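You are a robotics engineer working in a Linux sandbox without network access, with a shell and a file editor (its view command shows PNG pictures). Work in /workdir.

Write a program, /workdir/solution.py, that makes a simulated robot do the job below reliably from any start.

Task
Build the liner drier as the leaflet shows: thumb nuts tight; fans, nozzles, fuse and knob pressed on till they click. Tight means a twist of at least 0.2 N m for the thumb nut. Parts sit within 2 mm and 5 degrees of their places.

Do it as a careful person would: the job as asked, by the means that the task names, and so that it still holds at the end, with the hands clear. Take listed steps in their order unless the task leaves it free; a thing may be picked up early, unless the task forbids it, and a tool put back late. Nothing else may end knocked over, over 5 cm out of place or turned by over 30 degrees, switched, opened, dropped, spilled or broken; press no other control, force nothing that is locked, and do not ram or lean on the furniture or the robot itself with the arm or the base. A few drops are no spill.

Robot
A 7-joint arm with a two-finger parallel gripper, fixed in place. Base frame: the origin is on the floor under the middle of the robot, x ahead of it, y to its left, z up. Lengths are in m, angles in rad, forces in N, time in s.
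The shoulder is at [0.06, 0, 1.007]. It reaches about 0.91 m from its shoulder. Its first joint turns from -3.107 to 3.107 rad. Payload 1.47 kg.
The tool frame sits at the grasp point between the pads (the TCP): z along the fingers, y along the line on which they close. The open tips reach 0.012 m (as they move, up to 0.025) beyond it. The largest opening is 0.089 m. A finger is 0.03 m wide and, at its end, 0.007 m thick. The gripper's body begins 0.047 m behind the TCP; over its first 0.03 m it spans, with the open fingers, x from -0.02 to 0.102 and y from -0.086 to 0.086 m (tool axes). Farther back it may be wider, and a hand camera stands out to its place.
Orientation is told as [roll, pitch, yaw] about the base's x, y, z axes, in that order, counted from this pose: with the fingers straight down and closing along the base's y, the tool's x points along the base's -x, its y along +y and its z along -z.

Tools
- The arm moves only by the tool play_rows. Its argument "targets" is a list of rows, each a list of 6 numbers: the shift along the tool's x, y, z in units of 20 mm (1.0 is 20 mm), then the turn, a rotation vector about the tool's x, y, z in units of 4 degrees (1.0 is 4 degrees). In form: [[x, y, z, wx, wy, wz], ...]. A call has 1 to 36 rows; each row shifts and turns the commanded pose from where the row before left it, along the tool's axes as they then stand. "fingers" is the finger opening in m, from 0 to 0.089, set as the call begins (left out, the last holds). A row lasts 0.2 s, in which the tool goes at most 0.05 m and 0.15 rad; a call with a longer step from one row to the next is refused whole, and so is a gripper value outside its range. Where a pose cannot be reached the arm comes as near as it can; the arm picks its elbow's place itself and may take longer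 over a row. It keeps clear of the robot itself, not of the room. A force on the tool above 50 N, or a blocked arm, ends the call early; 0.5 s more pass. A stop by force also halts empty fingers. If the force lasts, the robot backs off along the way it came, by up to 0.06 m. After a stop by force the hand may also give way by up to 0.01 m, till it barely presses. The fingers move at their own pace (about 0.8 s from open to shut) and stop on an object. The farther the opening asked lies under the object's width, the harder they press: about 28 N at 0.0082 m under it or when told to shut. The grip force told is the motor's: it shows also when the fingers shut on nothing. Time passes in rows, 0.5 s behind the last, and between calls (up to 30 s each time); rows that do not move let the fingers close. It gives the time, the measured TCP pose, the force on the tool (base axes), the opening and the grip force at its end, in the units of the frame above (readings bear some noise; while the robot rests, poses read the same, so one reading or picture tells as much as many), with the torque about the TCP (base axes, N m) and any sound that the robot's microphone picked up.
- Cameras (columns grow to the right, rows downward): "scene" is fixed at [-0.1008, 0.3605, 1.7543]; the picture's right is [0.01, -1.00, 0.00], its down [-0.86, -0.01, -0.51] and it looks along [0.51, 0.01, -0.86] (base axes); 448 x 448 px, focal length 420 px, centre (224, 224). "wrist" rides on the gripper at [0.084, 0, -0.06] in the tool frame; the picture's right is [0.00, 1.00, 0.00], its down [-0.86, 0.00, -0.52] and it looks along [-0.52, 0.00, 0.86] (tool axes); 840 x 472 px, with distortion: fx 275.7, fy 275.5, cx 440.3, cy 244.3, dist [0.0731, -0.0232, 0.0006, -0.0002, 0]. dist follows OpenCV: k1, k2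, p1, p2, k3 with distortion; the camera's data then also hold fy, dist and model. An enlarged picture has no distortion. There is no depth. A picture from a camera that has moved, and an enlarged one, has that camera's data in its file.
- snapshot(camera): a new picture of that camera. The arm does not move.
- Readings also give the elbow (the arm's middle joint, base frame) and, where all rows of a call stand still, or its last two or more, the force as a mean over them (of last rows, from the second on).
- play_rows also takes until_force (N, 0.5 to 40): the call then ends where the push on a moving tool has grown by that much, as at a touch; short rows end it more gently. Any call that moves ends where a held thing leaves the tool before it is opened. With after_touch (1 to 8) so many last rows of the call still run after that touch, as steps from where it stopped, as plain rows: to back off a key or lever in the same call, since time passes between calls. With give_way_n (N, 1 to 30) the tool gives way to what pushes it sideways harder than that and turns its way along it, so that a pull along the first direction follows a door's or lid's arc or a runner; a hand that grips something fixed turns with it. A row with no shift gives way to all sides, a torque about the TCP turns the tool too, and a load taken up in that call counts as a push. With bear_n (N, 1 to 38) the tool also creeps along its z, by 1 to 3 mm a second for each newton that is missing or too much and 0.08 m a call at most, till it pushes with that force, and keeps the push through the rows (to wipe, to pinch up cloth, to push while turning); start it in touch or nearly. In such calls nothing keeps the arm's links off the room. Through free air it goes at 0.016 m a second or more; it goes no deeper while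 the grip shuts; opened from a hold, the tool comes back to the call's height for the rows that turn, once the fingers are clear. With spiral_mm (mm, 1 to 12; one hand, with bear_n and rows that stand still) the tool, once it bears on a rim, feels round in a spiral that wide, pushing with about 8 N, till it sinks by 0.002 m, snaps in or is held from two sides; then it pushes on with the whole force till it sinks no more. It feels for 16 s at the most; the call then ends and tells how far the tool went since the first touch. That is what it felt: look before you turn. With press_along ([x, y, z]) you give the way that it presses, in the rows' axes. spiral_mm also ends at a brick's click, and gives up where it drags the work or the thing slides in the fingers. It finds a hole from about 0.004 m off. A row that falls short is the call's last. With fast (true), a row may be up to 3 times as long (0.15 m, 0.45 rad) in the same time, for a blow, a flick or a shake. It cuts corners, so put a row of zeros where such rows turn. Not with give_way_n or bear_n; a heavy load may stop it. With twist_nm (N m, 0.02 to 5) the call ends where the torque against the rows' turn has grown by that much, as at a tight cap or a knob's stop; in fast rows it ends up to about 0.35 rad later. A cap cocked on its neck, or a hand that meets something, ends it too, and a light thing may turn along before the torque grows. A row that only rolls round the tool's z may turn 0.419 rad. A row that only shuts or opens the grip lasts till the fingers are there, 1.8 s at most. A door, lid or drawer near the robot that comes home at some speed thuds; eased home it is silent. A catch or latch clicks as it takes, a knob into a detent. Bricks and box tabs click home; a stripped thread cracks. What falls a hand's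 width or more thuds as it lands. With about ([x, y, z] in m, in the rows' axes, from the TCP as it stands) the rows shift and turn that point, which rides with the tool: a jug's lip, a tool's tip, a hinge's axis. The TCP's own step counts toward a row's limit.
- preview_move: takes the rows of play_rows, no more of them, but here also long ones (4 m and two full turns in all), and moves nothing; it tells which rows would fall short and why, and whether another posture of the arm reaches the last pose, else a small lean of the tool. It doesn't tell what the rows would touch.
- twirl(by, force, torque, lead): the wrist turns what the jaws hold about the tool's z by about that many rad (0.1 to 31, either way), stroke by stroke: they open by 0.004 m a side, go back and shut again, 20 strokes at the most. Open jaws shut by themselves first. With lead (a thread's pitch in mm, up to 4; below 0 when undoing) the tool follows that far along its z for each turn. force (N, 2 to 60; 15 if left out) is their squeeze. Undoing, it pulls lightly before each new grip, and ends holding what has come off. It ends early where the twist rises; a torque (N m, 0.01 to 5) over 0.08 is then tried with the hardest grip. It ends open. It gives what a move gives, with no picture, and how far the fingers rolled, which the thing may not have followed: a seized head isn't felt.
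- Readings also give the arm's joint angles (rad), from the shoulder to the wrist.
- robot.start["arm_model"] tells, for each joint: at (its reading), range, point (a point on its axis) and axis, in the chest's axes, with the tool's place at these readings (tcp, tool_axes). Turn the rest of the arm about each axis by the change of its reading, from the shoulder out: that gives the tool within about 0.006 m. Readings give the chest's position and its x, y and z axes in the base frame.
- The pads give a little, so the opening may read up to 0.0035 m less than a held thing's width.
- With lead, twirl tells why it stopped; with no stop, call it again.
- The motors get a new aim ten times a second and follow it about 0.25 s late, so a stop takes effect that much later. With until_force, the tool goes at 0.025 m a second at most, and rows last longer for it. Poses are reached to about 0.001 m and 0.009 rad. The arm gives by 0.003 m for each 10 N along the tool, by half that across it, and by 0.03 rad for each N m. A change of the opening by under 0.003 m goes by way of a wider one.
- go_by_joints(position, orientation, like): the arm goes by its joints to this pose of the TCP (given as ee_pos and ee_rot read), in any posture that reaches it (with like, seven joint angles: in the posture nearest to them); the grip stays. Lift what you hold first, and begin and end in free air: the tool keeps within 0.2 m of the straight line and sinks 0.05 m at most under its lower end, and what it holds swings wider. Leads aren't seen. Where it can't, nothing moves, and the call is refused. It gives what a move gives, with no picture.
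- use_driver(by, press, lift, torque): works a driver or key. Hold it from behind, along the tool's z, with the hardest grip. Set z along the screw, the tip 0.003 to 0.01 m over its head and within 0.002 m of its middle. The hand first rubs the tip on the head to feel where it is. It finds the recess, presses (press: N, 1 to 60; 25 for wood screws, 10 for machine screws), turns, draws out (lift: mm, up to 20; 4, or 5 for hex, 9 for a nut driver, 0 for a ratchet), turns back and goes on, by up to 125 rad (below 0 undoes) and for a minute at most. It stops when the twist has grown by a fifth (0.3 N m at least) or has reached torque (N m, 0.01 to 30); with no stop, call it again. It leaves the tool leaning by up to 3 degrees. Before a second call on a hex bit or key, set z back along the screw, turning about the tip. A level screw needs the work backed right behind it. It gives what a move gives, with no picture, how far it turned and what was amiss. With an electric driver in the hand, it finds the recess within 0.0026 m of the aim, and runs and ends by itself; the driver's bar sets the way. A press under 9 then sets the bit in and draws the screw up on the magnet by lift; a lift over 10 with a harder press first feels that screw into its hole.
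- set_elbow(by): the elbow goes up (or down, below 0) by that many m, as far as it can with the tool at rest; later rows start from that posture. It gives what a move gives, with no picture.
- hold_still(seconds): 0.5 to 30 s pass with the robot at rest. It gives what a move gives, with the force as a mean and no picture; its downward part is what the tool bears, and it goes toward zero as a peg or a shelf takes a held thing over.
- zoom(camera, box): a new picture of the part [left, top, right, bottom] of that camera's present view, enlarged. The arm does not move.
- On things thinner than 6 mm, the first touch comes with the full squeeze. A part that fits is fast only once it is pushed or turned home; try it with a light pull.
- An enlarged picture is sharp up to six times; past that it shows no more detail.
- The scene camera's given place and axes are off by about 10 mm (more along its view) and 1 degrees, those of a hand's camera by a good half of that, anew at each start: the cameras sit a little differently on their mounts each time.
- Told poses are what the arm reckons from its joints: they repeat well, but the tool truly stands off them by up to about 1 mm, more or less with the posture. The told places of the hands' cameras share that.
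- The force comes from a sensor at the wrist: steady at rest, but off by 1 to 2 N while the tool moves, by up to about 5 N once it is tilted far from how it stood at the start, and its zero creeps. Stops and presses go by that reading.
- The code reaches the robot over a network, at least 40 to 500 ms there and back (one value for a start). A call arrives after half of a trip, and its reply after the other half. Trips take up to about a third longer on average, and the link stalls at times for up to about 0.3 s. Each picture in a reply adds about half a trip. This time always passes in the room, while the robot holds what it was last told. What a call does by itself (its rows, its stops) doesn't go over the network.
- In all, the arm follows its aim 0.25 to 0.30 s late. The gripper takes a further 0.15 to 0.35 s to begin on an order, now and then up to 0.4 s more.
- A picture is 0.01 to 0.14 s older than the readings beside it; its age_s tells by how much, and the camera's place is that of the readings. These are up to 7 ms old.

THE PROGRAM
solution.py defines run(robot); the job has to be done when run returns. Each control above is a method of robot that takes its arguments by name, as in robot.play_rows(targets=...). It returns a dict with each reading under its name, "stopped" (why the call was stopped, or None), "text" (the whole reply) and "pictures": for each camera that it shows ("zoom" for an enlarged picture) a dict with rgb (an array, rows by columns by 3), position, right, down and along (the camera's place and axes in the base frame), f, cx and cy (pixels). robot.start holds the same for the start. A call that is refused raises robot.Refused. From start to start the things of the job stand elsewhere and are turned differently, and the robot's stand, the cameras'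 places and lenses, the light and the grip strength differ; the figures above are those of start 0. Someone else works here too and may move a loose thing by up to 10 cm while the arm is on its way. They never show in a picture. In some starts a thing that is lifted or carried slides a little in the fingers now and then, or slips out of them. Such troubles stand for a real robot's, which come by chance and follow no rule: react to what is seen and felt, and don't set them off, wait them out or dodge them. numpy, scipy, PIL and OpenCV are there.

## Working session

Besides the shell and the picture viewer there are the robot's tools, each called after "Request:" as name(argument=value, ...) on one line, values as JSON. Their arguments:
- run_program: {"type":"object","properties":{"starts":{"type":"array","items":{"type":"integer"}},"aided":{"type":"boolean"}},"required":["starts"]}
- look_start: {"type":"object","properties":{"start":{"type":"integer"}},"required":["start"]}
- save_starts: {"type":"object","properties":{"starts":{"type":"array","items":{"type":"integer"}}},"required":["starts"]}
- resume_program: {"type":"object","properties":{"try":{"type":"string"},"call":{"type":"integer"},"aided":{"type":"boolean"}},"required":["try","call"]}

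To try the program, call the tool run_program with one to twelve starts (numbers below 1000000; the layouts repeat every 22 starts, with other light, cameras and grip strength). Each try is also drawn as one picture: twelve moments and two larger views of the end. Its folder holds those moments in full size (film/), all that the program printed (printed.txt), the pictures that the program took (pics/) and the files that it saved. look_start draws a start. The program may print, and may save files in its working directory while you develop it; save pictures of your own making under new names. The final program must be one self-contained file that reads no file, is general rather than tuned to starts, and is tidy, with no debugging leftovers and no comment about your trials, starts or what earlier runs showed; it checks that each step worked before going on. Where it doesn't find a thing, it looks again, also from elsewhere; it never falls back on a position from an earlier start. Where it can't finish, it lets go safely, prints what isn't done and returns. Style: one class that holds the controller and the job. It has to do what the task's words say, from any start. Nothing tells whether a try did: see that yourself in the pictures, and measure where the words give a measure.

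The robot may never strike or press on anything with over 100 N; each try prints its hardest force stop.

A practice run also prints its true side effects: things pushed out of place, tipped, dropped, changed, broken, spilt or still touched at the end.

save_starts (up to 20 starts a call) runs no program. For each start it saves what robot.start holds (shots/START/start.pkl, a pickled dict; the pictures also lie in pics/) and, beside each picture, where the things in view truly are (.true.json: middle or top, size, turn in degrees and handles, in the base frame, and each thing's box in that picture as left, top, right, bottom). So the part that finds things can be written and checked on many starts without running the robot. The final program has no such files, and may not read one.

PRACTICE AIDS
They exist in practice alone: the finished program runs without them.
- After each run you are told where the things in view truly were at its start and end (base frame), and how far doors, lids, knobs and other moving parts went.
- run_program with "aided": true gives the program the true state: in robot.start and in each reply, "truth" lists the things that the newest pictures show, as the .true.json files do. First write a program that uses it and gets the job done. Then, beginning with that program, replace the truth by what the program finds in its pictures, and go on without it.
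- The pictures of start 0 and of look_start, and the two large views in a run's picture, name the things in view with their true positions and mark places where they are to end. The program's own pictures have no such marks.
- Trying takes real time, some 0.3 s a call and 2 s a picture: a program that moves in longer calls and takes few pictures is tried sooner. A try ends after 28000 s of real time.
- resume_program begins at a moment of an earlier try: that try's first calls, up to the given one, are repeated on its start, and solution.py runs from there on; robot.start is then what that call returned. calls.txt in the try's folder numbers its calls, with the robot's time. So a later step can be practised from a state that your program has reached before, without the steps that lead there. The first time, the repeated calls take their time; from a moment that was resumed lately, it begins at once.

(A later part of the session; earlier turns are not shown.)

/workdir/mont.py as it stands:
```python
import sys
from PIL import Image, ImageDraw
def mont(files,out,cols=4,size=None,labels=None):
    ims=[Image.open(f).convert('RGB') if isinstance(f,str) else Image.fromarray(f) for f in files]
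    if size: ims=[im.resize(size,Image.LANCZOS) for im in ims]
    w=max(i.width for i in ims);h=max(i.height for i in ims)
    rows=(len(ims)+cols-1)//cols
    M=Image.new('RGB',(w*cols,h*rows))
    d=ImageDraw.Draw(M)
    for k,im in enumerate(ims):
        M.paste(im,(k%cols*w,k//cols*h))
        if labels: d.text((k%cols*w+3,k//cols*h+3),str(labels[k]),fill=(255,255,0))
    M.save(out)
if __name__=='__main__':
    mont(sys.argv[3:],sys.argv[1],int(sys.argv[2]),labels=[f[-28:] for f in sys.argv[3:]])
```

View /workdir/v/a.png

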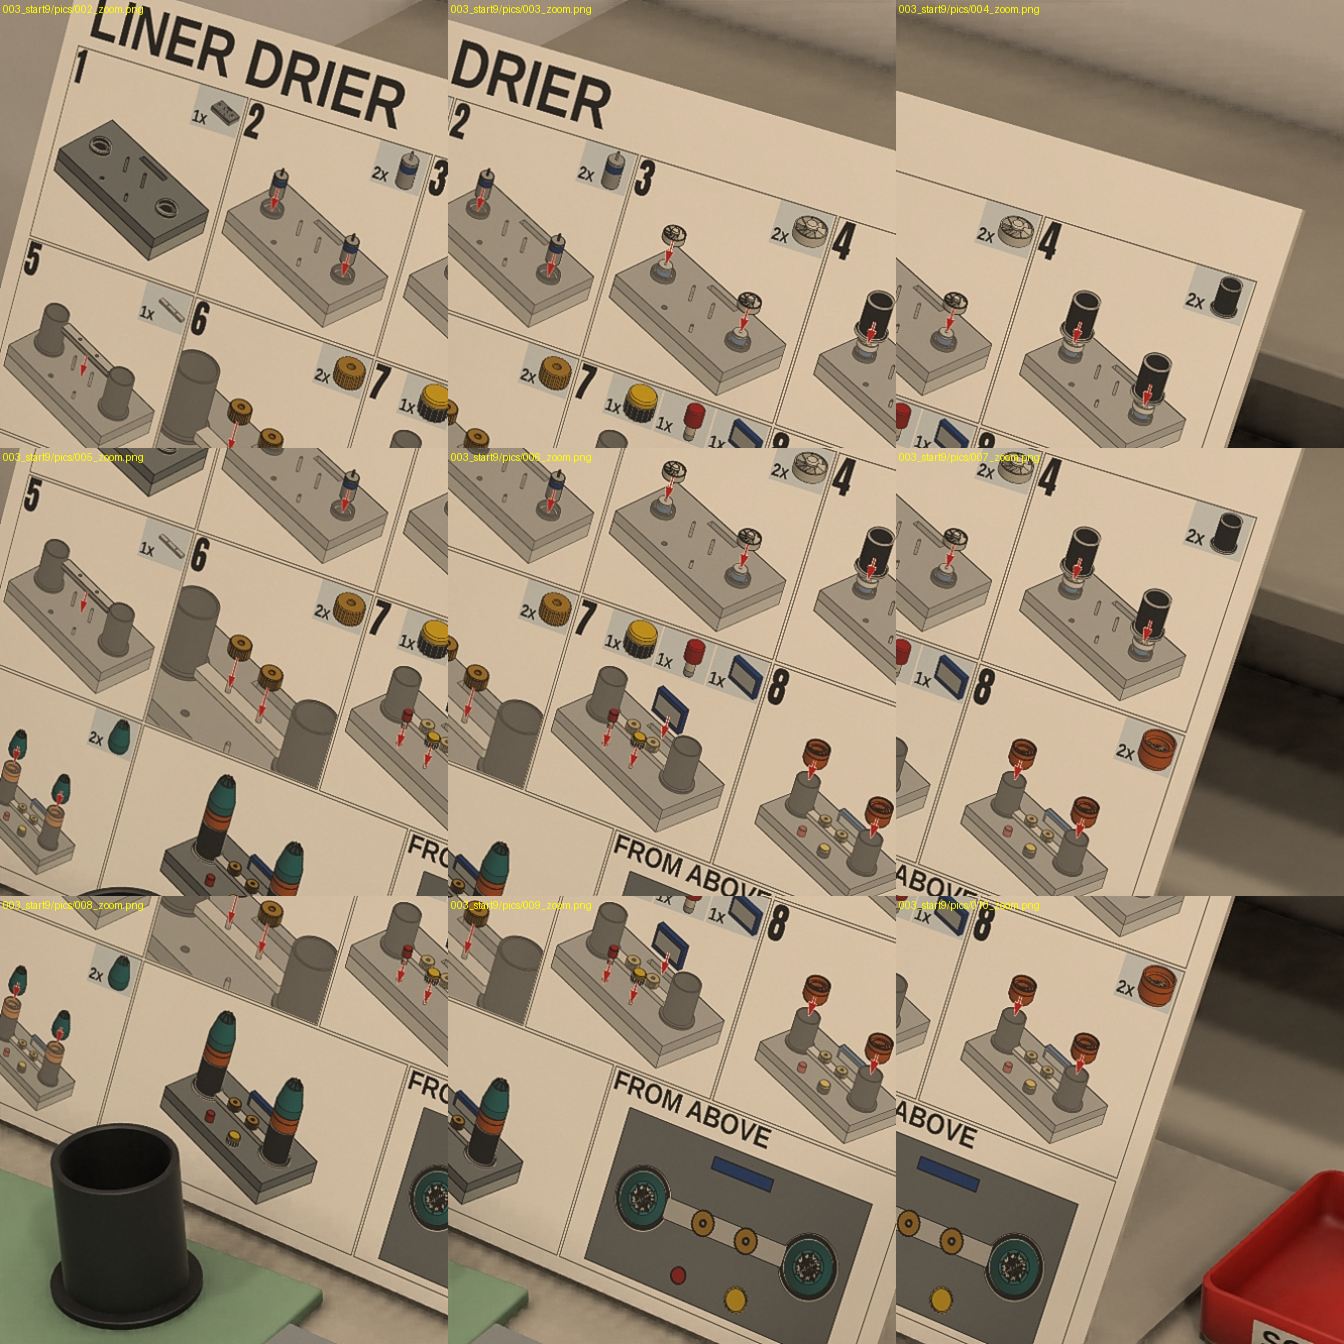

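```bash
cd /workdir
cat > lib0.py <<'E'
import numpy as np, time
from scipy.spatial.transform import Rotation as Rot
R0=np.diag([-1.,1,-1])
def Rz(a): return Rot.from_rotvec([0,0,a]).as_matrix()
def Ry(a): return Rot.from_rotvec([0,a,0]).as_matrix()
def Rx(a): return Rot.from_rotvec([a,0,0]).as_matrix()
class Arm:
    def __init__(s,robot):
        s.r=robot; s.take(robot.start)
    def take(s,d):
        s.d=d
        if 'ee_pos' in d:
            s.p=np.array(d['ee_pos']); s.R=Rot.from_euler('xyz',d['ee_rot']).as_matrix()@R0; s.q=np.array(d['joint angles'])
        return d
    def rows(s,p,R,step=0.045,turn=0.14):
        rv=Rot.from_matrix(s.R.T@R).as_rotvec()
        n=max(1,int(np.ceil(max(np.linalg.norm(p-s.p)/step,np.linalg.norm(rv)/turn))))
        out=[];Rc=s.R.copy();dR=Rot.from_rotvec(rv/n).as_matrix()
        for i in range(n):
            out.append(list(Rc.T@(p-s.p)/n/0.02)+list(np.degrees(rv/n)/4)); Rc=Rc@dR
        return [[float(x) for x in r] for r in out]
    def go(s,p,R=None,step=0.045,**k):
        p=np.array(p,float); R=s.R if R is None else R
        t=time.time()
        d=s.take(s.r.play_rows(targets=s.rows(p,R,step),**k))
        print('go',np.round(p,4),'err mm',np.round((s.p-p)*1000,1),'rot',np.round(Rot.from_matrix(R.T@s.R).as_rotvec(),3),d['stopped'],list(d['pictures']),round(time.time()-t,1))
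        return d
    def zoom_at(s,P,half=0.04):
        c=s.p+s.R@np.array([0.084,0,-0.06]); A=s.R@np.array([[0,1,0],[-.856,0,-.517],[-.517,0,.856]]).T
        v=A.T@(np.array(P)-c); x,y=v[:2]/v[2]; r2=x*x+y*y; k=1+0.0731*r2-0.0232*r2*r2
        u,w=440+275.6*x*k,244+275.6*y*k; h=max(39.5,275.6*half/v[2])
        return s.r.zoom(camera='wrist',box=[int(u-h*1.78),int(w-h),int(u+h*1.78),int(w+h)])
E
cat > solution.py <<'E'
import sys,os
print(os.getcwd(), os.listdir('.'))
sys.path.insert(0,'/workdir')
from lib0 import *
def run(robot):
    a=Arm(robot)
    T=robot.start['truth']
    print(type(T), T if not isinstance(T,list) else T[:2])
    b=np.array([0.364,0.378,0.775])
    R=Rz(np.radians(46))@R0
    d=a.go([0.3,0.3,1.0],R)
    print(d['text']); print(d.keys())
    d=a.go([0.34,0.35,0.92],R)
    d=a.go([0.34,0.35,0.92],R)
    for P in ([0.364,0.378,0.78],[0.364-0.065,0.378+0.063,0.78],[0.364+0.065,0.378-0.063,0.78]):
        d=a.zoom_at(P,0.05)
    print(d['text']); print(d.keys())
E
```

```text
(no output)
```

Request:
run_program(starts=[9], aided=true)

```text
start 9: the program ran to its end; ended at 4 s after 6 calls; force stops 0; side effects: none; picture: runs/004_start9/film.png
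truly, at the start (base frame, m): liner drier base middle [0.364, 0.378, 0.775], turned -44.0 degrees; fan motor middle [-0.03, 0.491, 0.765], turned 10.0 degrees; air duct middle [0.251, 0.623, 0.781], turned -15.0 degrees; heater barrel middle [0.007, 0.584, 0.766], turned -57.0 degrees; fan motor middle [0.558, 0.149, 0.773], turned -74.0 degrees; air duct middle [0.581, 0.247, 0.781], turned 40.0 degrees; heater barrel middle [0.494, 0.45, 0.758], turned -163.0 degrees; clamp bar middle [0.324, 0.144, 0.744], turned -64.0 degrees; air filter middle [0.073, 0.525, 0.754], turned -41.0 degrees; fan middle [0.269, 0.295, 0.748], turned 156.0 degrees; nozzle middle [0.144, 0.717, 0.782], turned -19.0 degrees; thumb nut middle [0.014, 0.432, 0.746], turned -90.0 degrees; fan middle [0.14, 0.329, 0.748], turned 56.0 degrees; nozzle middle [0.515, 0.023, 0.782], turned 7.0 degrees; thumb nut middle [0.57, 0.069, 0.754], turned 39.0 degrees; timer knob middle [0.653, 0.091, 0.756], turned 123.0 degrees
truly, at the end (base frame, m): liner drier base middle [0.364, 0.378, 0.775], turned -44.0 degrees; fan motor middle [-0.03, 0.491, 0.765], turned 10.0 degrees; air duct middle [0.251, 0.623, 0.781], turned -15.0 degrees; heater barrel middle [0.007, 0.584, 0.766], turned -57.0 degrees; fan motor middle [0.558, 0.149, 0.773], turned -74.0 degrees; air duct middle [0.581, 0.247, 0.781], turned 40.0 degrees; heater barrel middle [0.494, 0.45, 0.758], turned -163.0 degrees; clamp bar middle [0.324, 0.144, 0.744], turned -64.0 degrees; air filter middle [0.073, 0.525, 0.754], turned -41.0 degrees; fan middle [0.269, 0.295, 0.748], turned 156.0 degrees; nozzle middle [0.144, 0.717, 0.782], turned -19.0 degrees; thumb nut middle [0.014, 0.432, 0.746], turned -90.0 degrees; fan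 middle [0.14, 0.329, 0.748], turned 56.0 degrees; nozzle middle [0.515, 0.023, 0.782], turned 7.0 degrees; thumb nut middle [0.57, 0.069, 0.754], turned 39.0 degrees; timer knob middle [0.653, 0.091, 0.756], turned 123.0 degrees
/workdir/runs/004_start9 ['.link', 'solution.py', 'printed.txt', 'pics']
<class 'list'> [{'name': 'liner drier base', 'centre': [0.364, 0.378, 0.775], 'size': [0.29, 0.16, 0.071], 'yaw': -44.0, 'tilt': 0, 'foot_top_z': [0.74, 0.811]}, {'name': 'fan motor', 'centre': [-0.03, 0.491, 0.765], 'size': [0.028, 0.028, 0.05], 'yaw': 10.0, 'tilt': 0, 'foot_top_z': [0.74, 0.79]}]
go [0.3 0.3 1. ] err mm [ 0.1 -0.4 -0.7] rot [-0.004  0.005 -0.   ] None [] 1.0
time_s: 1.8
ee_pos: [0.3001, 0.2996, 0.9993]
ee_rot: [0.004, 0.005, 0.803]
wrist_force: [0.3, -0.1, 0.4]
wrist_torque: [0.0, 0.03, 0.0]
grip_width: 0.0887
grasp_force: 0.1
joint angles: [1.281, -0.325, -0.346, 2.255, -0.112, 1.201, -2.953]
elbow: [0.064, -0.0501, 1.3002]
joints allow a turn about the tool's z of: [6.283, -0.175]
chest position: [-0.0001, -0.0001, 1.0071]
chest axes: [[1.0, 0.0, 0.0], [0.0, 1.0, 0.0], [0.0, 0.0, 1.0]]
dict_keys(['stopped', 'text', 'time_s', 'ee_pos', 'ee_rot', 'wrist_force', 'wrist_torque', 'grip_width', 'grasp_force', 'joint angles', 'elbow', "joints allow a turn about the tool's z of", 'chest position', 'chest axes', 'truth', 'pictures'])
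go [0.34 0.35 0.92] err mm [1.  0.1 0.8] rot [ 0.003 -0.    -0.001] None [] 0.9
go [0.34 0.35 0.92] err mm [-0.3  0.3  0. ] rot [ 0.003 -0.002 -0.001] None [] 0.6
4.03 times; it has an f, cx and cy of its own
dict_keys(['stopped', 'text', '4.03 times; it has an f, cx and cy of its own', 'truth', 'pictures'])
```

```bash
cd /workdir; ls runs/004_start9/pics; python3 mont.py v/a.png 2 $(ls runs/004_start9/pics/*zoom*.png) runs/004_start9/film/11*
```

```text
000_scene.json
000_scene.png
000_wrist.json
000_wrist.png
004_zoom.json
004_zoom.png
005_zoom.json
005_zoom.png
006_zoom.json
006_zoom.png
```

View /workdir/v/a.png

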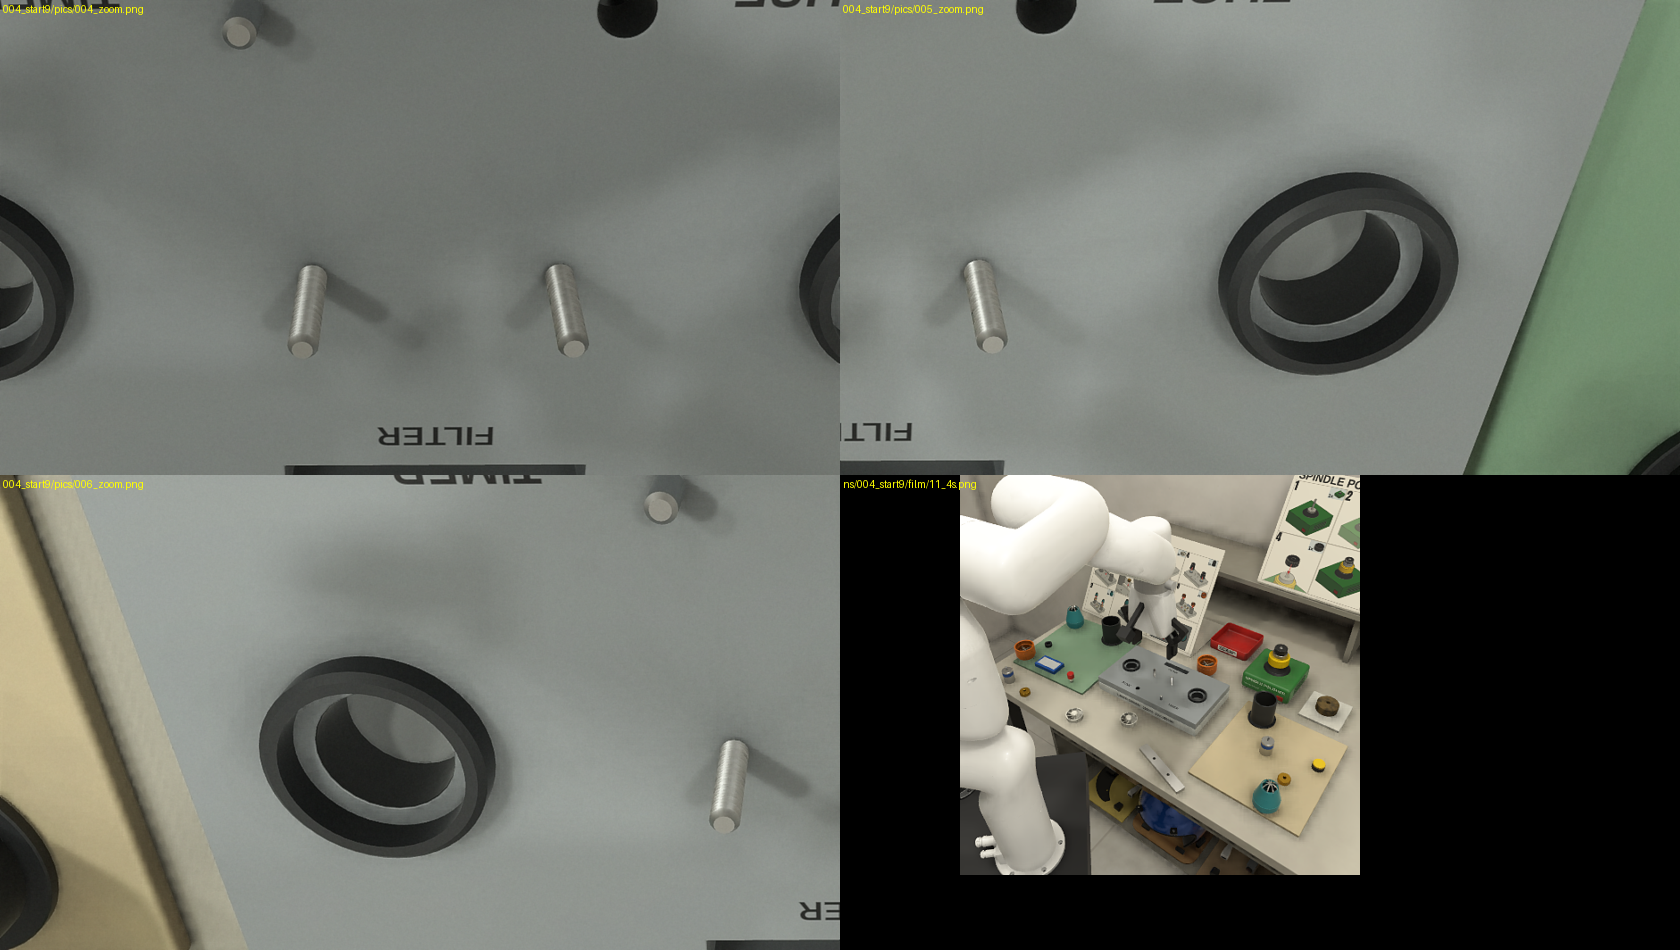

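```bash
cd /workdir; python3 -c "
import pickle,json,numpy as np
for i in range(20):
    t=json.load(open(f'shots/{i}/pics/000_scene.true.json'))['things']
    o=[]
    for x in t:
        c=np.array(x['centre'])-[0.06,0,1.007]
        if np.hypot(*c[:2])>0.69 or np.hypot(*c[:2])<0.3: o.append((x['name'],x['tilt'],round(np.hypot(*c[:2]),3),round(np.linalg.norm(c),3)))
    print(i,[(a,b,float(c),float(d)) for a,b,c,d in o])
"
cat >> lib0.py <<'E'
CAMP=np.array([0.084,0,-0.06]); CAMR=np.array([[0,1,0],[-.856,0,-.517],[-.517,0,.856]]).T
def view_pose(P,az,el,dist,off=0.0):
    """camera at azimuth az (direction from P to camera), elevation el; P is off rad above the optical axis"""
    c=np.array(P)+dist*np.array([np.cos(az)*np.cos(el),np.sin(az)*np.cos(el),np.sin(el)])
    R=Rz(az+np.pi)@Ry(-(np.radians(58.9)-el+off))@R0
    return c-R@CAMP,R
E
cat > solution.py <<'E'
import sys,os,pickle
sys.path.insert(0,'/workdir')
from lib0 import *
def run(robot):
    a=Arm(robot)
    items=[('motor',[0.558,0.149,0.773],.035),('duct',[0.581,0.247,0.781],.05),('barrel',[0.007,0.584,0.766],.035),('bar',[0.324,0.144,0.744],.05),('filter',[0.073,0.525,0.754],.035),('fan',[0.269,0.295,0.748],.025),('nozzle',[0.515,0.023,0.782],.045),('nut',[0.57,0.069,0.754],.02),('knob',[0.653,0.091,0.756],.02),('fuse',[0.15,0.475,0.76],.04)]
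    items.sort(key=lambda x:-np.arctan2(x[1][1],x[1][0]))
    for n,P,h in items:
        az=np.arctan2(P[1],P[0]-0.06)+np.pi-0.6
        for el,dist in ((80,0.26),(30,0.30)):
            p,R=view_pose(P,az,np.radians(el),dist)
            if p[2]<0.86: print('low',p)
            a.go(p,R)
            a.zoom_at(P,h)
            print(n,el,a.q)
E
```

```text
0 [('air duct', 0, 0.718, 0.753), ('fan motor', 90, 0.874, 0.91), ('air duct', 0, 0.736, 0.77), ('heater barrel', 0, 0.715, 0.757), ('thumb nut', 0, 0.705, 0.751), ('nozzle', 105, 0.847, 0.881)]
1 [('nozzle', 0, 0.716, 0.751), ('thumb nut', 0, 0.69, 0.735)]
2 [('thumb nut', 0, 0.731, 0.776)]
3 [('fan motor', 0, 0.776, 0.813), ('nozzle', 17, 0.733, 0.768)]
4 [('fan motor', 0, 0.745, 0.783), ('nozzle', 16, 0.747, 0.781)]
5 [('air duct', 0, 0.71, 0.745), ('fan motor', 0, 0.769, 0.804), ('fan', 12, 0.769, 0.81), ('thumb nut', 0, 0.708, 0.754)]
6 [('heater barrel', 17, 0.693, 0.734), ('air duct', 0, 0.724, 0.758), ('nozzle', 0, 0.723, 0.759), ('thumb nut', 0, 0.75, 0.794)]
7 [('fan motor', 0, 0.714, 0.754), ('fan motor', 90, 0.761, 0.802), ('nozzle', 0, 0.784, 0.816), ('thumb nut', 33, 0.712, 0.756), ('nozzle', 0, 0.776, 0.808), ('thumb nut', 32, 0.705, 0.75)]
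8 [('fan motor', 0, 0.293, 0.38), ('clamp bar', 0, 0.794, 0.836), ('thumb nut', 0, 0.279, 0.382), ('nozzle', 0, 0.804, 0.835), ('thumb nut', 0, 0.697, 0.742)]
9 [('nozzle', 0, 0.722, 0.756)]
10 [('fan motor', 0, 0.701, 0.739), ('fan motor', 0, 0.722, 0.759), ('air duct', 0, 0.761, 0.794), ('clamp bar', 25, 0.735, 0.779), ('nozzle', 0, 0.733, 0.767), ('nozzle', 16, 0.87, 0.9)]
11 [('thumb nut', 0, 0.75, 0.794), ('nozzle', 18, 0.698, 0.734)]
12 [('nozzle', 13, 0.772, 0.805)]
13 [('air duct', 0, 0.702, 0.738), ('fan', 0, 0.787, 0.828), ('nozzle', 0, 0.767, 0.8)]
14 [('fan', 0, 0.717, 0.76), ('nozzle', 0, 0.708, 0.743), ('timer knob', 0, 0.76, 0.803)]
15 [('fan motor', 0, 0.784, 0.818), ('air duct', 0, 0.717, 0.754), ('clamp bar', 0, 0.814, 0.853), ('fan', 0, 0.717, 0.759), ('nozzle', 0, 0.864, 0.895)]
16 [('fan motor', 0, 0.736, 0.775), ('air duct', 0, 0.702, 0.737), ('clamp bar', 4, 0.786, 0.827), ('fan', 0, 0.704, 0.75), ('nozzle', 0, 0.714, 0.748), ('thumb nut', 0, 0.768, 0.811), ('nozzle', 16, 0.843, 0.873)]
17 [('thumb nut', 27, 0.762, 0.804), ('nozzle', 0, 0.697, 0.732)]
18 [('fan motor', 0, 0.742, 0.781), ('air duct', 0, 0.692, 0.728), ('nozzle', 15, 0.775, 0.808), ('thumb nut', 32, 0.693, 0.739)]
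19 [('fan', 0, 0.695, 0.742), ('nozzle', 105, 0.841, 0.875), ('thumb nut', 0, 0.734, 0.779)]
```

Request:
run_program(starts=[9])

```text
start 9: the program ran to its end; ended at 46 s after 40 calls; force stops 0; side effects: none; picture: runs/005_start9/film.png
truly, at the start (base frame, m): liner drier base middle [0.364, 0.378, 0.775], turned -44.0 degrees; fan motor middle [-0.03, 0.491, 0.765], turned 10.0 degrees; air duct middle [0.251, 0.623, 0.781], turned -15.0 degrees; heater barrel middle [0.007, 0.584, 0.766], turned -57.0 degrees; fan motor middle [0.558, 0.149, 0.773], turned -74.0 degrees; air duct middle [0.581, 0.247, 0.781], turned 40.0 degrees; heater barrel middle [0.494, 0.45, 0.758], turned -163.0 degrees; clamp bar middle [0.324, 0.144, 0.744], turned -64.0 degrees; air filter middle [0.073, 0.525, 0.754], turned -41.0 degrees; fan middle [0.269, 0.295, 0.748], turned 156.0 degrees; nozzle middle [0.144, 0.717, 0.782], turned -19.0 degrees; thumb nut middle [0.014, 0.432, 0.746], turned -90.0 degrees; fan middle [0.14, 0.329, 0.748], turned 56.0 degrees; nozzle middle [0.515, 0.023, 0.782], turned 7.0 degrees; thumb nut middle [0.57, 0.069, 0.754], turned 39.0 degrees; timer knob middle [0.653, 0.091, 0.756], turned 123.0 degrees
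truly, at the end (base frame, m): liner drier base middle [0.364, 0.378, 0.775], turned -44.0 degrees; fan motor middle [0.558, 0.149, 0.773], turned -74.0 degrees; air duct middle [0.581, 0.247, 0.781], turned 40.0 degrees; heater barrel middle [0.494, 0.45, 0.758], turned -163.0 degrees; clamp bar middle [0.324, 0.144, 0.744], turned -64.0 degrees; air filter middle [0.073, 0.525, 0.754], turned -41.0 degrees; fan middle [0.269, 0.295, 0.748], turned 156.0 degrees; thumb nut middle [0.014, 0.432, 0.746], turned -90.0 degrees; fan middle [0.14, 0.329, 0.748], turned 56.0 degrees; nozzle middle [0.515, 0.023, 0.782], turned 7.0 degrees; thumb nut middle [0.57, 0.069, 0.754], turned 39.0 degrees; timer knob middle [0.653, 0.091, 0.756], turned 123.0 degrees; fuse carrier middle [0.133, 0.452, 0.763], turned -135.0 degrees; beige parts board middle [0.562, 0.131, 0.744], turned -45.0 degrees; spindle thumb nut middle [0.658, 0.375, 0.849], turned -45.0 degrees; clamp flange middle [0.658, 0.375, 0.837], turned -45.0 degrees
[-0.019   0.3974  0.8921] err mm [ 1.7 -0.1 -0.8] rot [ 0.    -0.006  0.   ] None [] 1.0
filter 30 [ 1.597 -0.264  0.295  2.649 -0.686  0.539 -1.635]
go [0.1582 0.4832 0.9298] err mm [-0.   0.2  0.1] rot [ 0.001  0.005 -0.003] None [] 1.2
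fuse 80 [ 1.457  0.38  -0.204  1.635  0.241  1.475 -2.738]
go [0.0386 0.364  0.8981] err mm [-0.8  0.2 -1. ] rot [ 0.001 -0.004  0.003] None [] 1.0
fuse 30 [ 1.564 -0.419  0.236  2.763 -0.614  0.595 -1.646]
go [0.2799 0.299  0.9178] err mm [1.1 0.9 1.5] rot [ 0.003 -0.004 -0.003] None [] 1.1
fan 80 [ 1.518 -0.014 -0.681  2.171  0.162  1.312 -2.728]
go [0.1215 0.2404 0.8861] err mm [-1.2  0.1 -0.7] rot [0.003 0.    0.005] None [] 1.2
fan 30 [ 1.546 -0.908  0.178  3.063 -0.45   0.895 -1.553]
go [0.3356 0.1428 0.9138] err mm [1.  0.3 0.6] rot [-0.001  0.004 -0.002] None [] 1.2
bar 80 [ 1.438 -0.393 -1.009  2.388 -0.122  1.286 -2.473]
go [0.1675 0.1598 0.8821] err mm [-0.   0.1 -0.4] rot [ 0.001 -0.002 -0.002] None [] 1.8
bar 30 [ 1.412 -1.18   0.19   3.15  -0.354  1.197 -1.422]
go [0.5925 0.2452 0.9508] err mm [-0.8 -0.2 -1.6] rot [ 0.007 -0.001 -0.   ] None [] 1.5
duct 80 [ 0.663  0.829 -0.611  0.963  0.552  1.81  -2.806]
go [0.4257 0.2716 0.9191] err mm [-0.1  1.   1.3] rot [-0.005  0.005  0.008] None [] 1.5
duct 30 [ 1.538 -0.194 -0.754  2.433 -0.86   0.721 -1.576]
go [0.5691 0.1455 0.9428] err mm [0.9 0.  1.3] rot [ 0.003 -0.001  0.004] None [] 1.7
motor 80 [ 0.806  0.663 -0.887  1.386  0.586  1.689 -2.929]
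go [0.4082 0.1969 0.9111] err mm [-0.1 -0.4 -1. ] rot [ 0.002 -0.006 -0.   ] None [] 1.6
motor 30 [ 1.386 -0.391 -0.684  2.601 -0.997  0.833 -1.429]
go [0.6635 0.086  0.9258] err mm [ 0.6  0.4 -2. ] rot [ 0.002  0.002 -0.001] None [] 1.8
knob 80 [ 0.325  1.005 -0.691  0.742  0.689  1.876 -2.8  ]
go [0.5112 0.1591 0.8941] err mm [-0.7 -0.6  1.1] rot [-0.004 -0.001  0.001] None [] 1.4
knob 30 [ 2.084  0.506 -1.627  2.449  0.236  0.422 -2.365]
go [0.5804 0.0638 0.9238] err mm [0.7 0.8 0.6] rot [ 0.005 -0.001 -0.001] None [] 1.1
nut 80 [ 0.67   0.66  -0.883  1.454  0.586  1.632 -2.948]
go [0.4295 0.1396 0.8921] err mm [-0.9 -0.3  0.9] rot [0.002 0.001 0.002] None [] 1.5
nut 30 [ 1.26  -0.374 -0.726  2.628 -1.035  0.798 -1.382]
go [0.5249 0.0169 0.9518] err mm [ 0.8  0.4 -0.6] rot [-0.002  0.006 -0.001] None [] 1.3
nozzle 80 [ 2.11  -0.564 -1.925  1.728 -0.271  1.499 -2.33 ]
go [0.3809 0.1051 0.9201] err mm [-0.5  0.2 -1.4] rot [ 0.002 -0.006  0.   ] None [] 1.6
nozzle 30 [ 0.997 -0.611 -0.426  2.765 -0.918  0.951 -1.414]
```

```bash
cd /workdir; python3 - <<'E'
from mont import *
import glob
fs=sorted(glob.glob('runs/005_start9/pics/*zoom.png'))
import numpy as np
ims=[np.array(Image.open(f).convert('RGB')) for f in fs]
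ims=[i[:,182:657] for i in ims]
mont(ims[:12],'v/a.png',4,labels=[f[-12:] for f in fs]);mont(ims[12:],'v/b.png',4,labels=[f[-12:] for f in fs[12:]])
E
```

```text
(no output)
```

View /workdir/v/a.png

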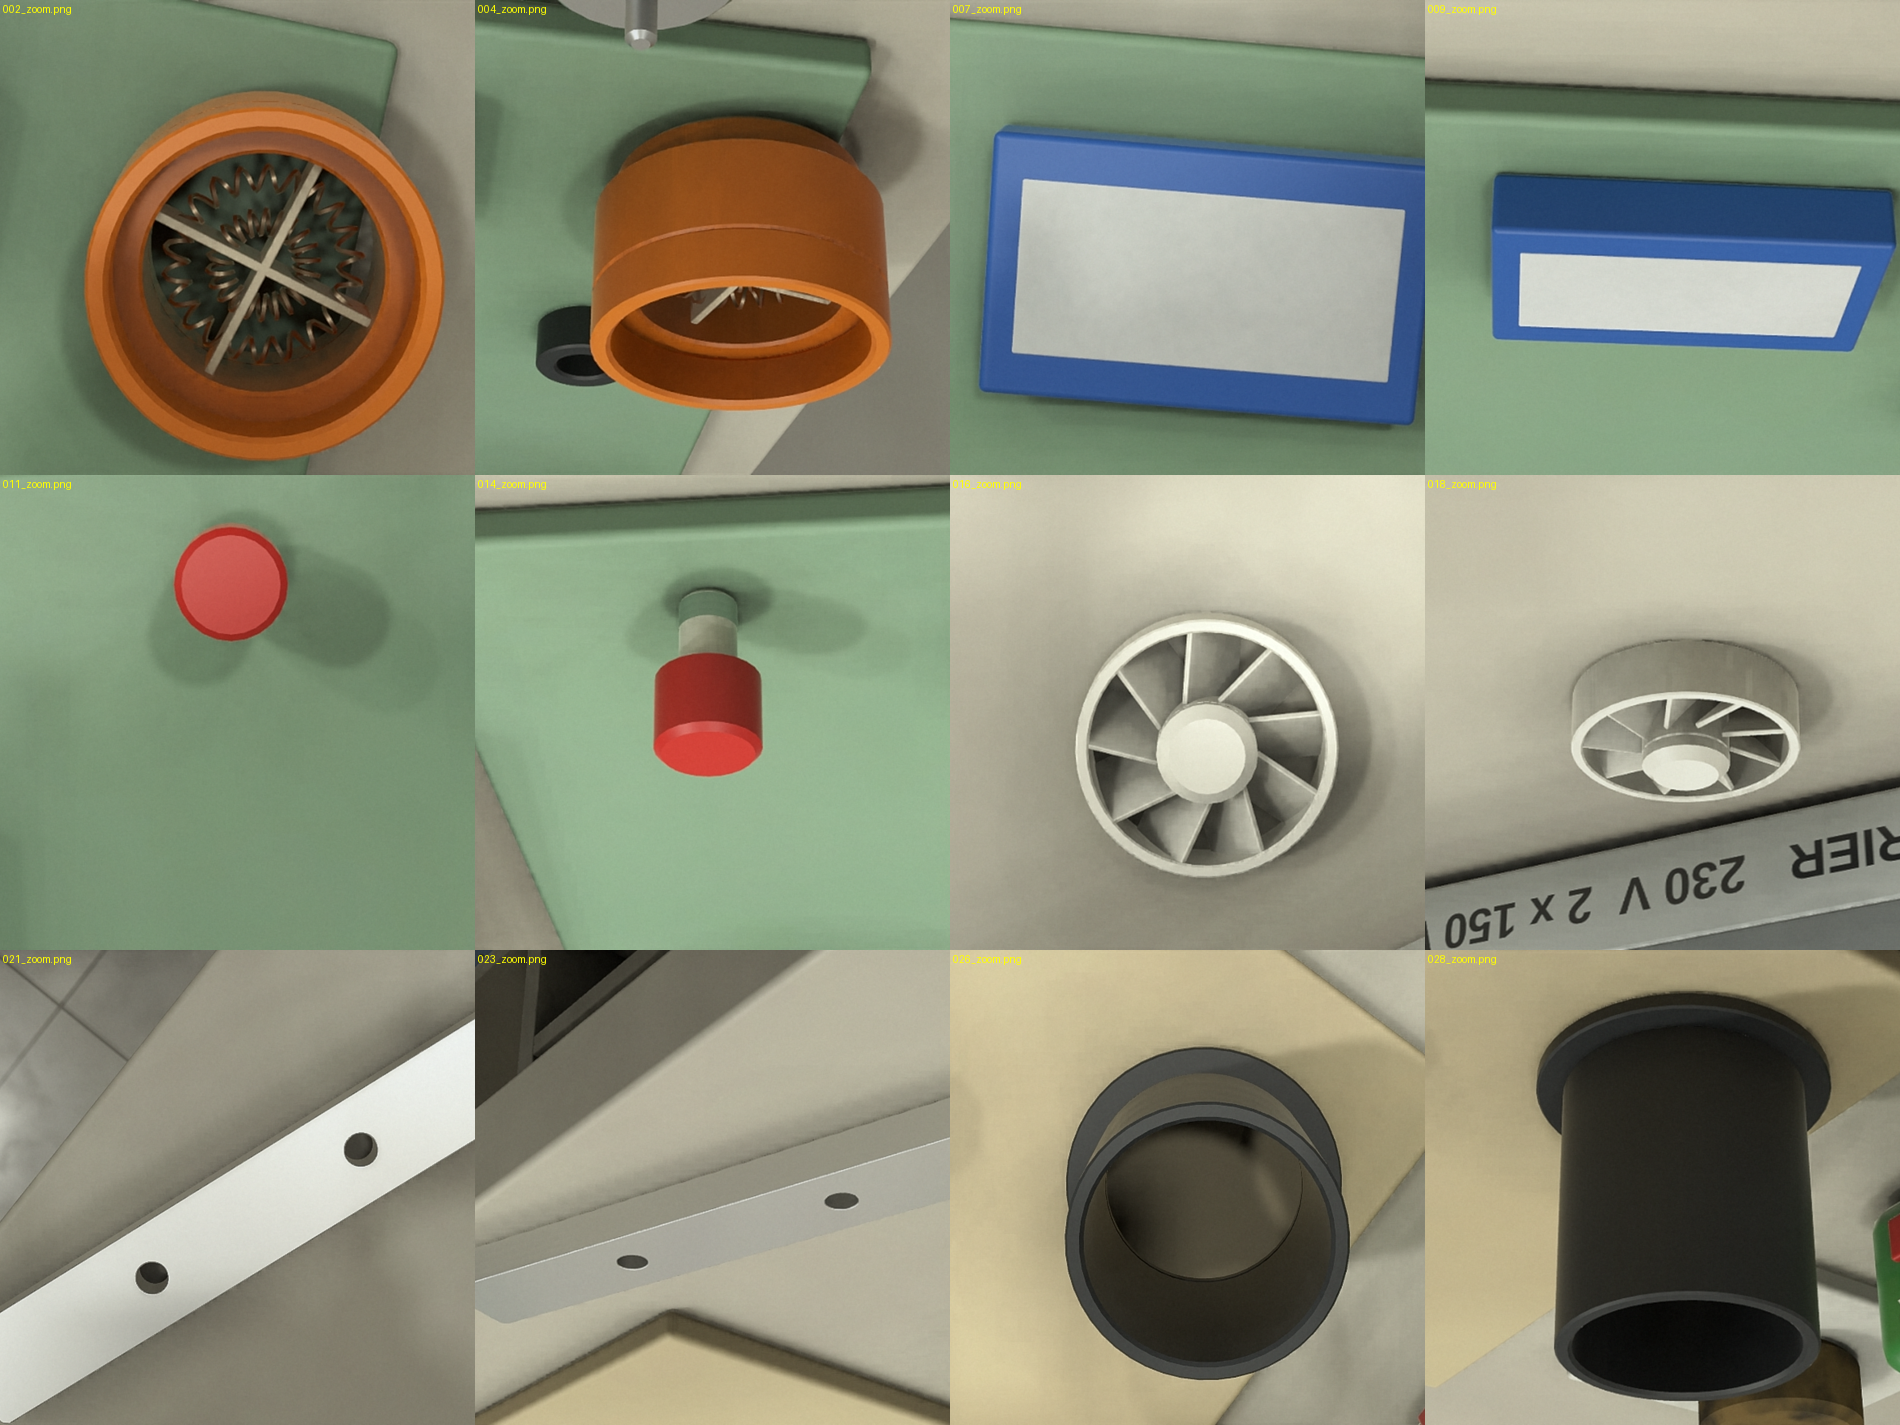

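View /workdir/v/b.png

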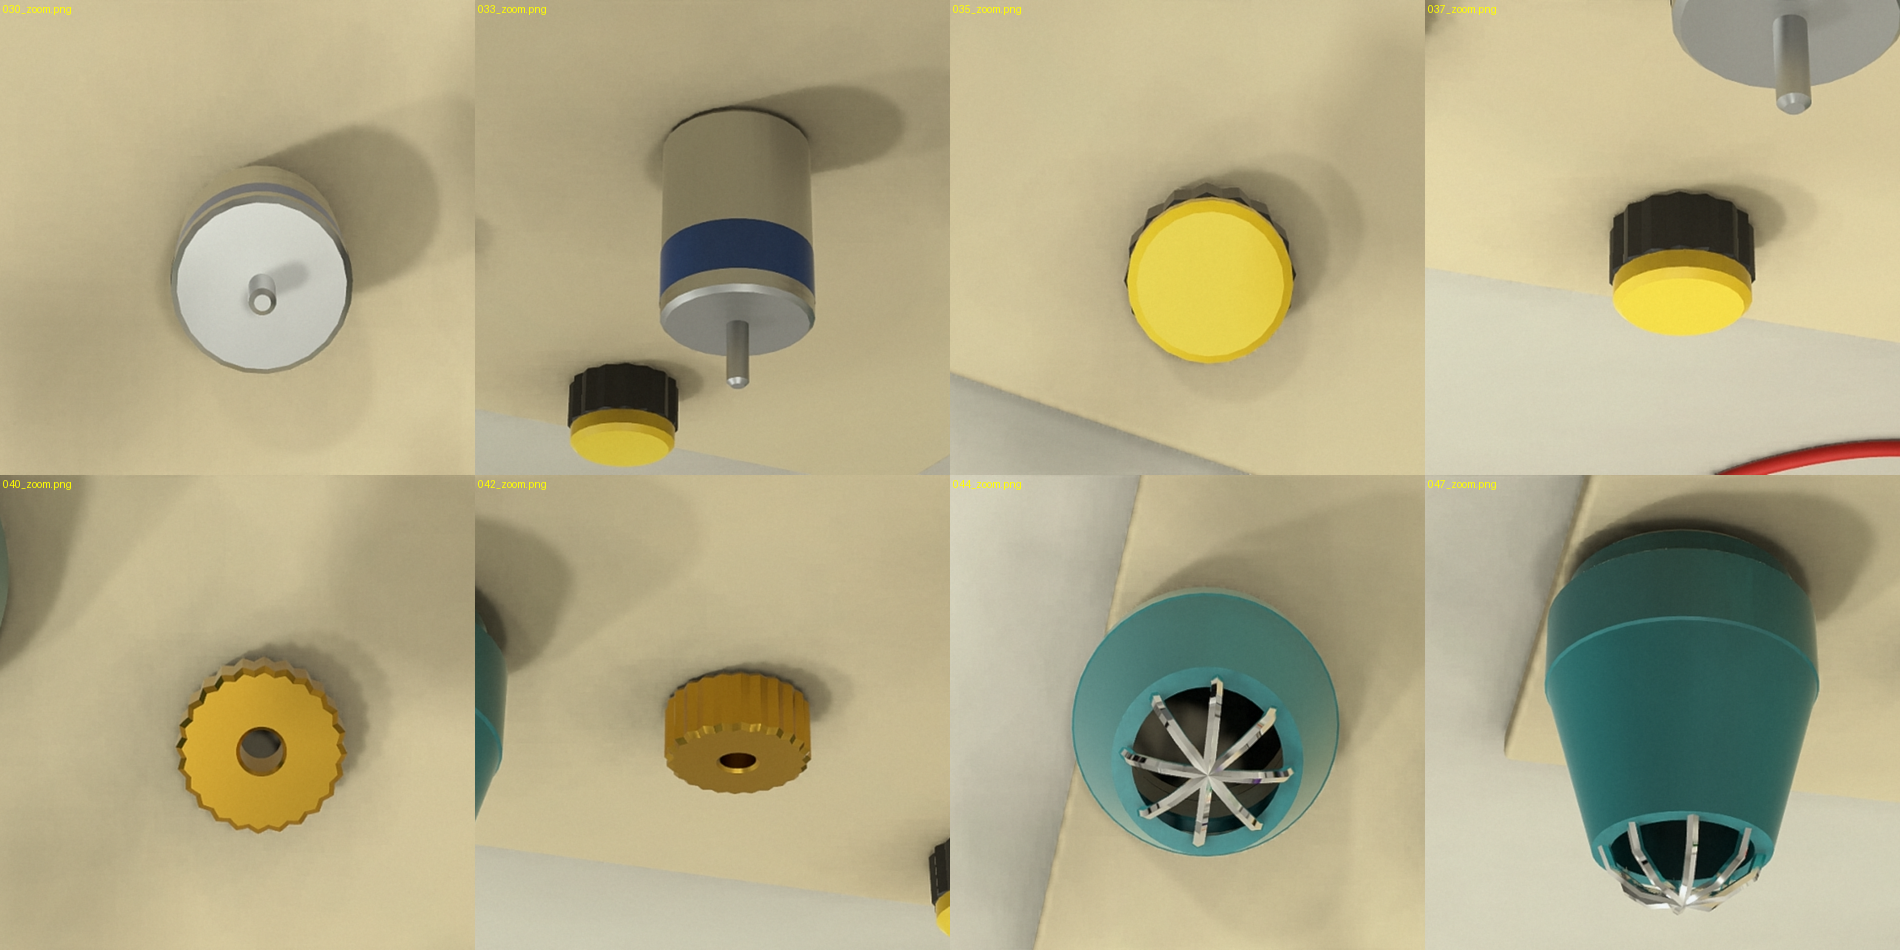

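```bash
cd /workdir; cat > rect.py <<'E'
import pickle,json,numpy as np,cv2
from mont import *
ims=[]
for i in range(20):
    s=pickle.load(open(f'shots/{i}/start.pkl','rb')); p=s['pictures']['scene']
    t=json.load(open(f'shots/{i}/pics/000_scene.true.json'))['things']
    f=[x for x in t if x['name']=='air filter'][0]; b=t[0]
    yaw=np.radians(-90 if i==11 else -45)
    ex=np.array([np.cos(yaw),np.sin(yaw),0]);ey=np.array([-ex[1],ex[0],0])
    u,v=np.meshgrid(np.arange(-0.7,0.7,0.003),np.arange(1.0,0.1,-0.003))
    P=u[...,None]*ex+v[...,None]*ey+[0,0,0.744]-p['position']
    z=P@p['along']; im=cv2.remap(p['rgb'],(P@p['right']/z*p['f']+p['cx']).astype('f4'),(P@p['down']/z*p['f']+p['cy']).astype('f4'),cv2.INTER_LINEAR)
    ims.append(im)
    print(i,'filter',np.round([np.dot(f['centre'],ex),np.dot(f['centre'],ey)],3),'base',np.round([np.dot(np.subtract(b['centre'],f['centre']),ex),np.dot(np.subtract(b['centre'],f['centre']),ey)],3),b['yaw']-np.degrees(yaw))
mont(ims,'v/a.png',4,labels=range(20))
E
python3 rect.py
```

```text
0 filter [-0.229  0.482] base [0.329 0.128] 0.0
1 filter [-0.324  0.395] base [0.324 0.116] 0.0
2 filter [-0.225  0.392] base [0.313 0.081] -71.0
3 filter [-0.275  0.442] base [0.325 0.118] 0.0
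4 filter [-0.284  0.424] base [0.344 0.141] 1.0
5 filter [-0.325  0.492] base [0.325 0.117] 0.0
6 filter [-0.22   0.397] base [0.32  0.113] 0.0
7 filter [-0.284  0.496] base [0.325 0.124] 3.0
8 filter [-0.125  0.392] base [0.265 0.097] 80.0
9 filter [-0.32   0.423] base [0.31  0.102] 1.0
10 filter [-0.175  0.492] base [0.34  0.112] 3.0
11 filter [-0.361  0.436] base [0.328 0.1  ] 108.0
12 filter [-0.175  0.442] base [0.315 0.121] -3.0
13 filter [-0.125  0.392] base [0.325 0.117] 0.0
14 filter [-0.226  0.442] base [0.315 0.12 ] 3.0
15 filter [-0.125  0.442] base [0.325 0.118] 0.0
16 filter [-0.175  0.492] base [0.325 0.117] 0.0
17 filter [-0.262  0.452] base [0.325 0.134] 5.0
18 filter [-0.214  0.477] base [0.324 0.082] 3.0
19 filter [-0.275  0.442] base [0.288 0.072] 89.0
```

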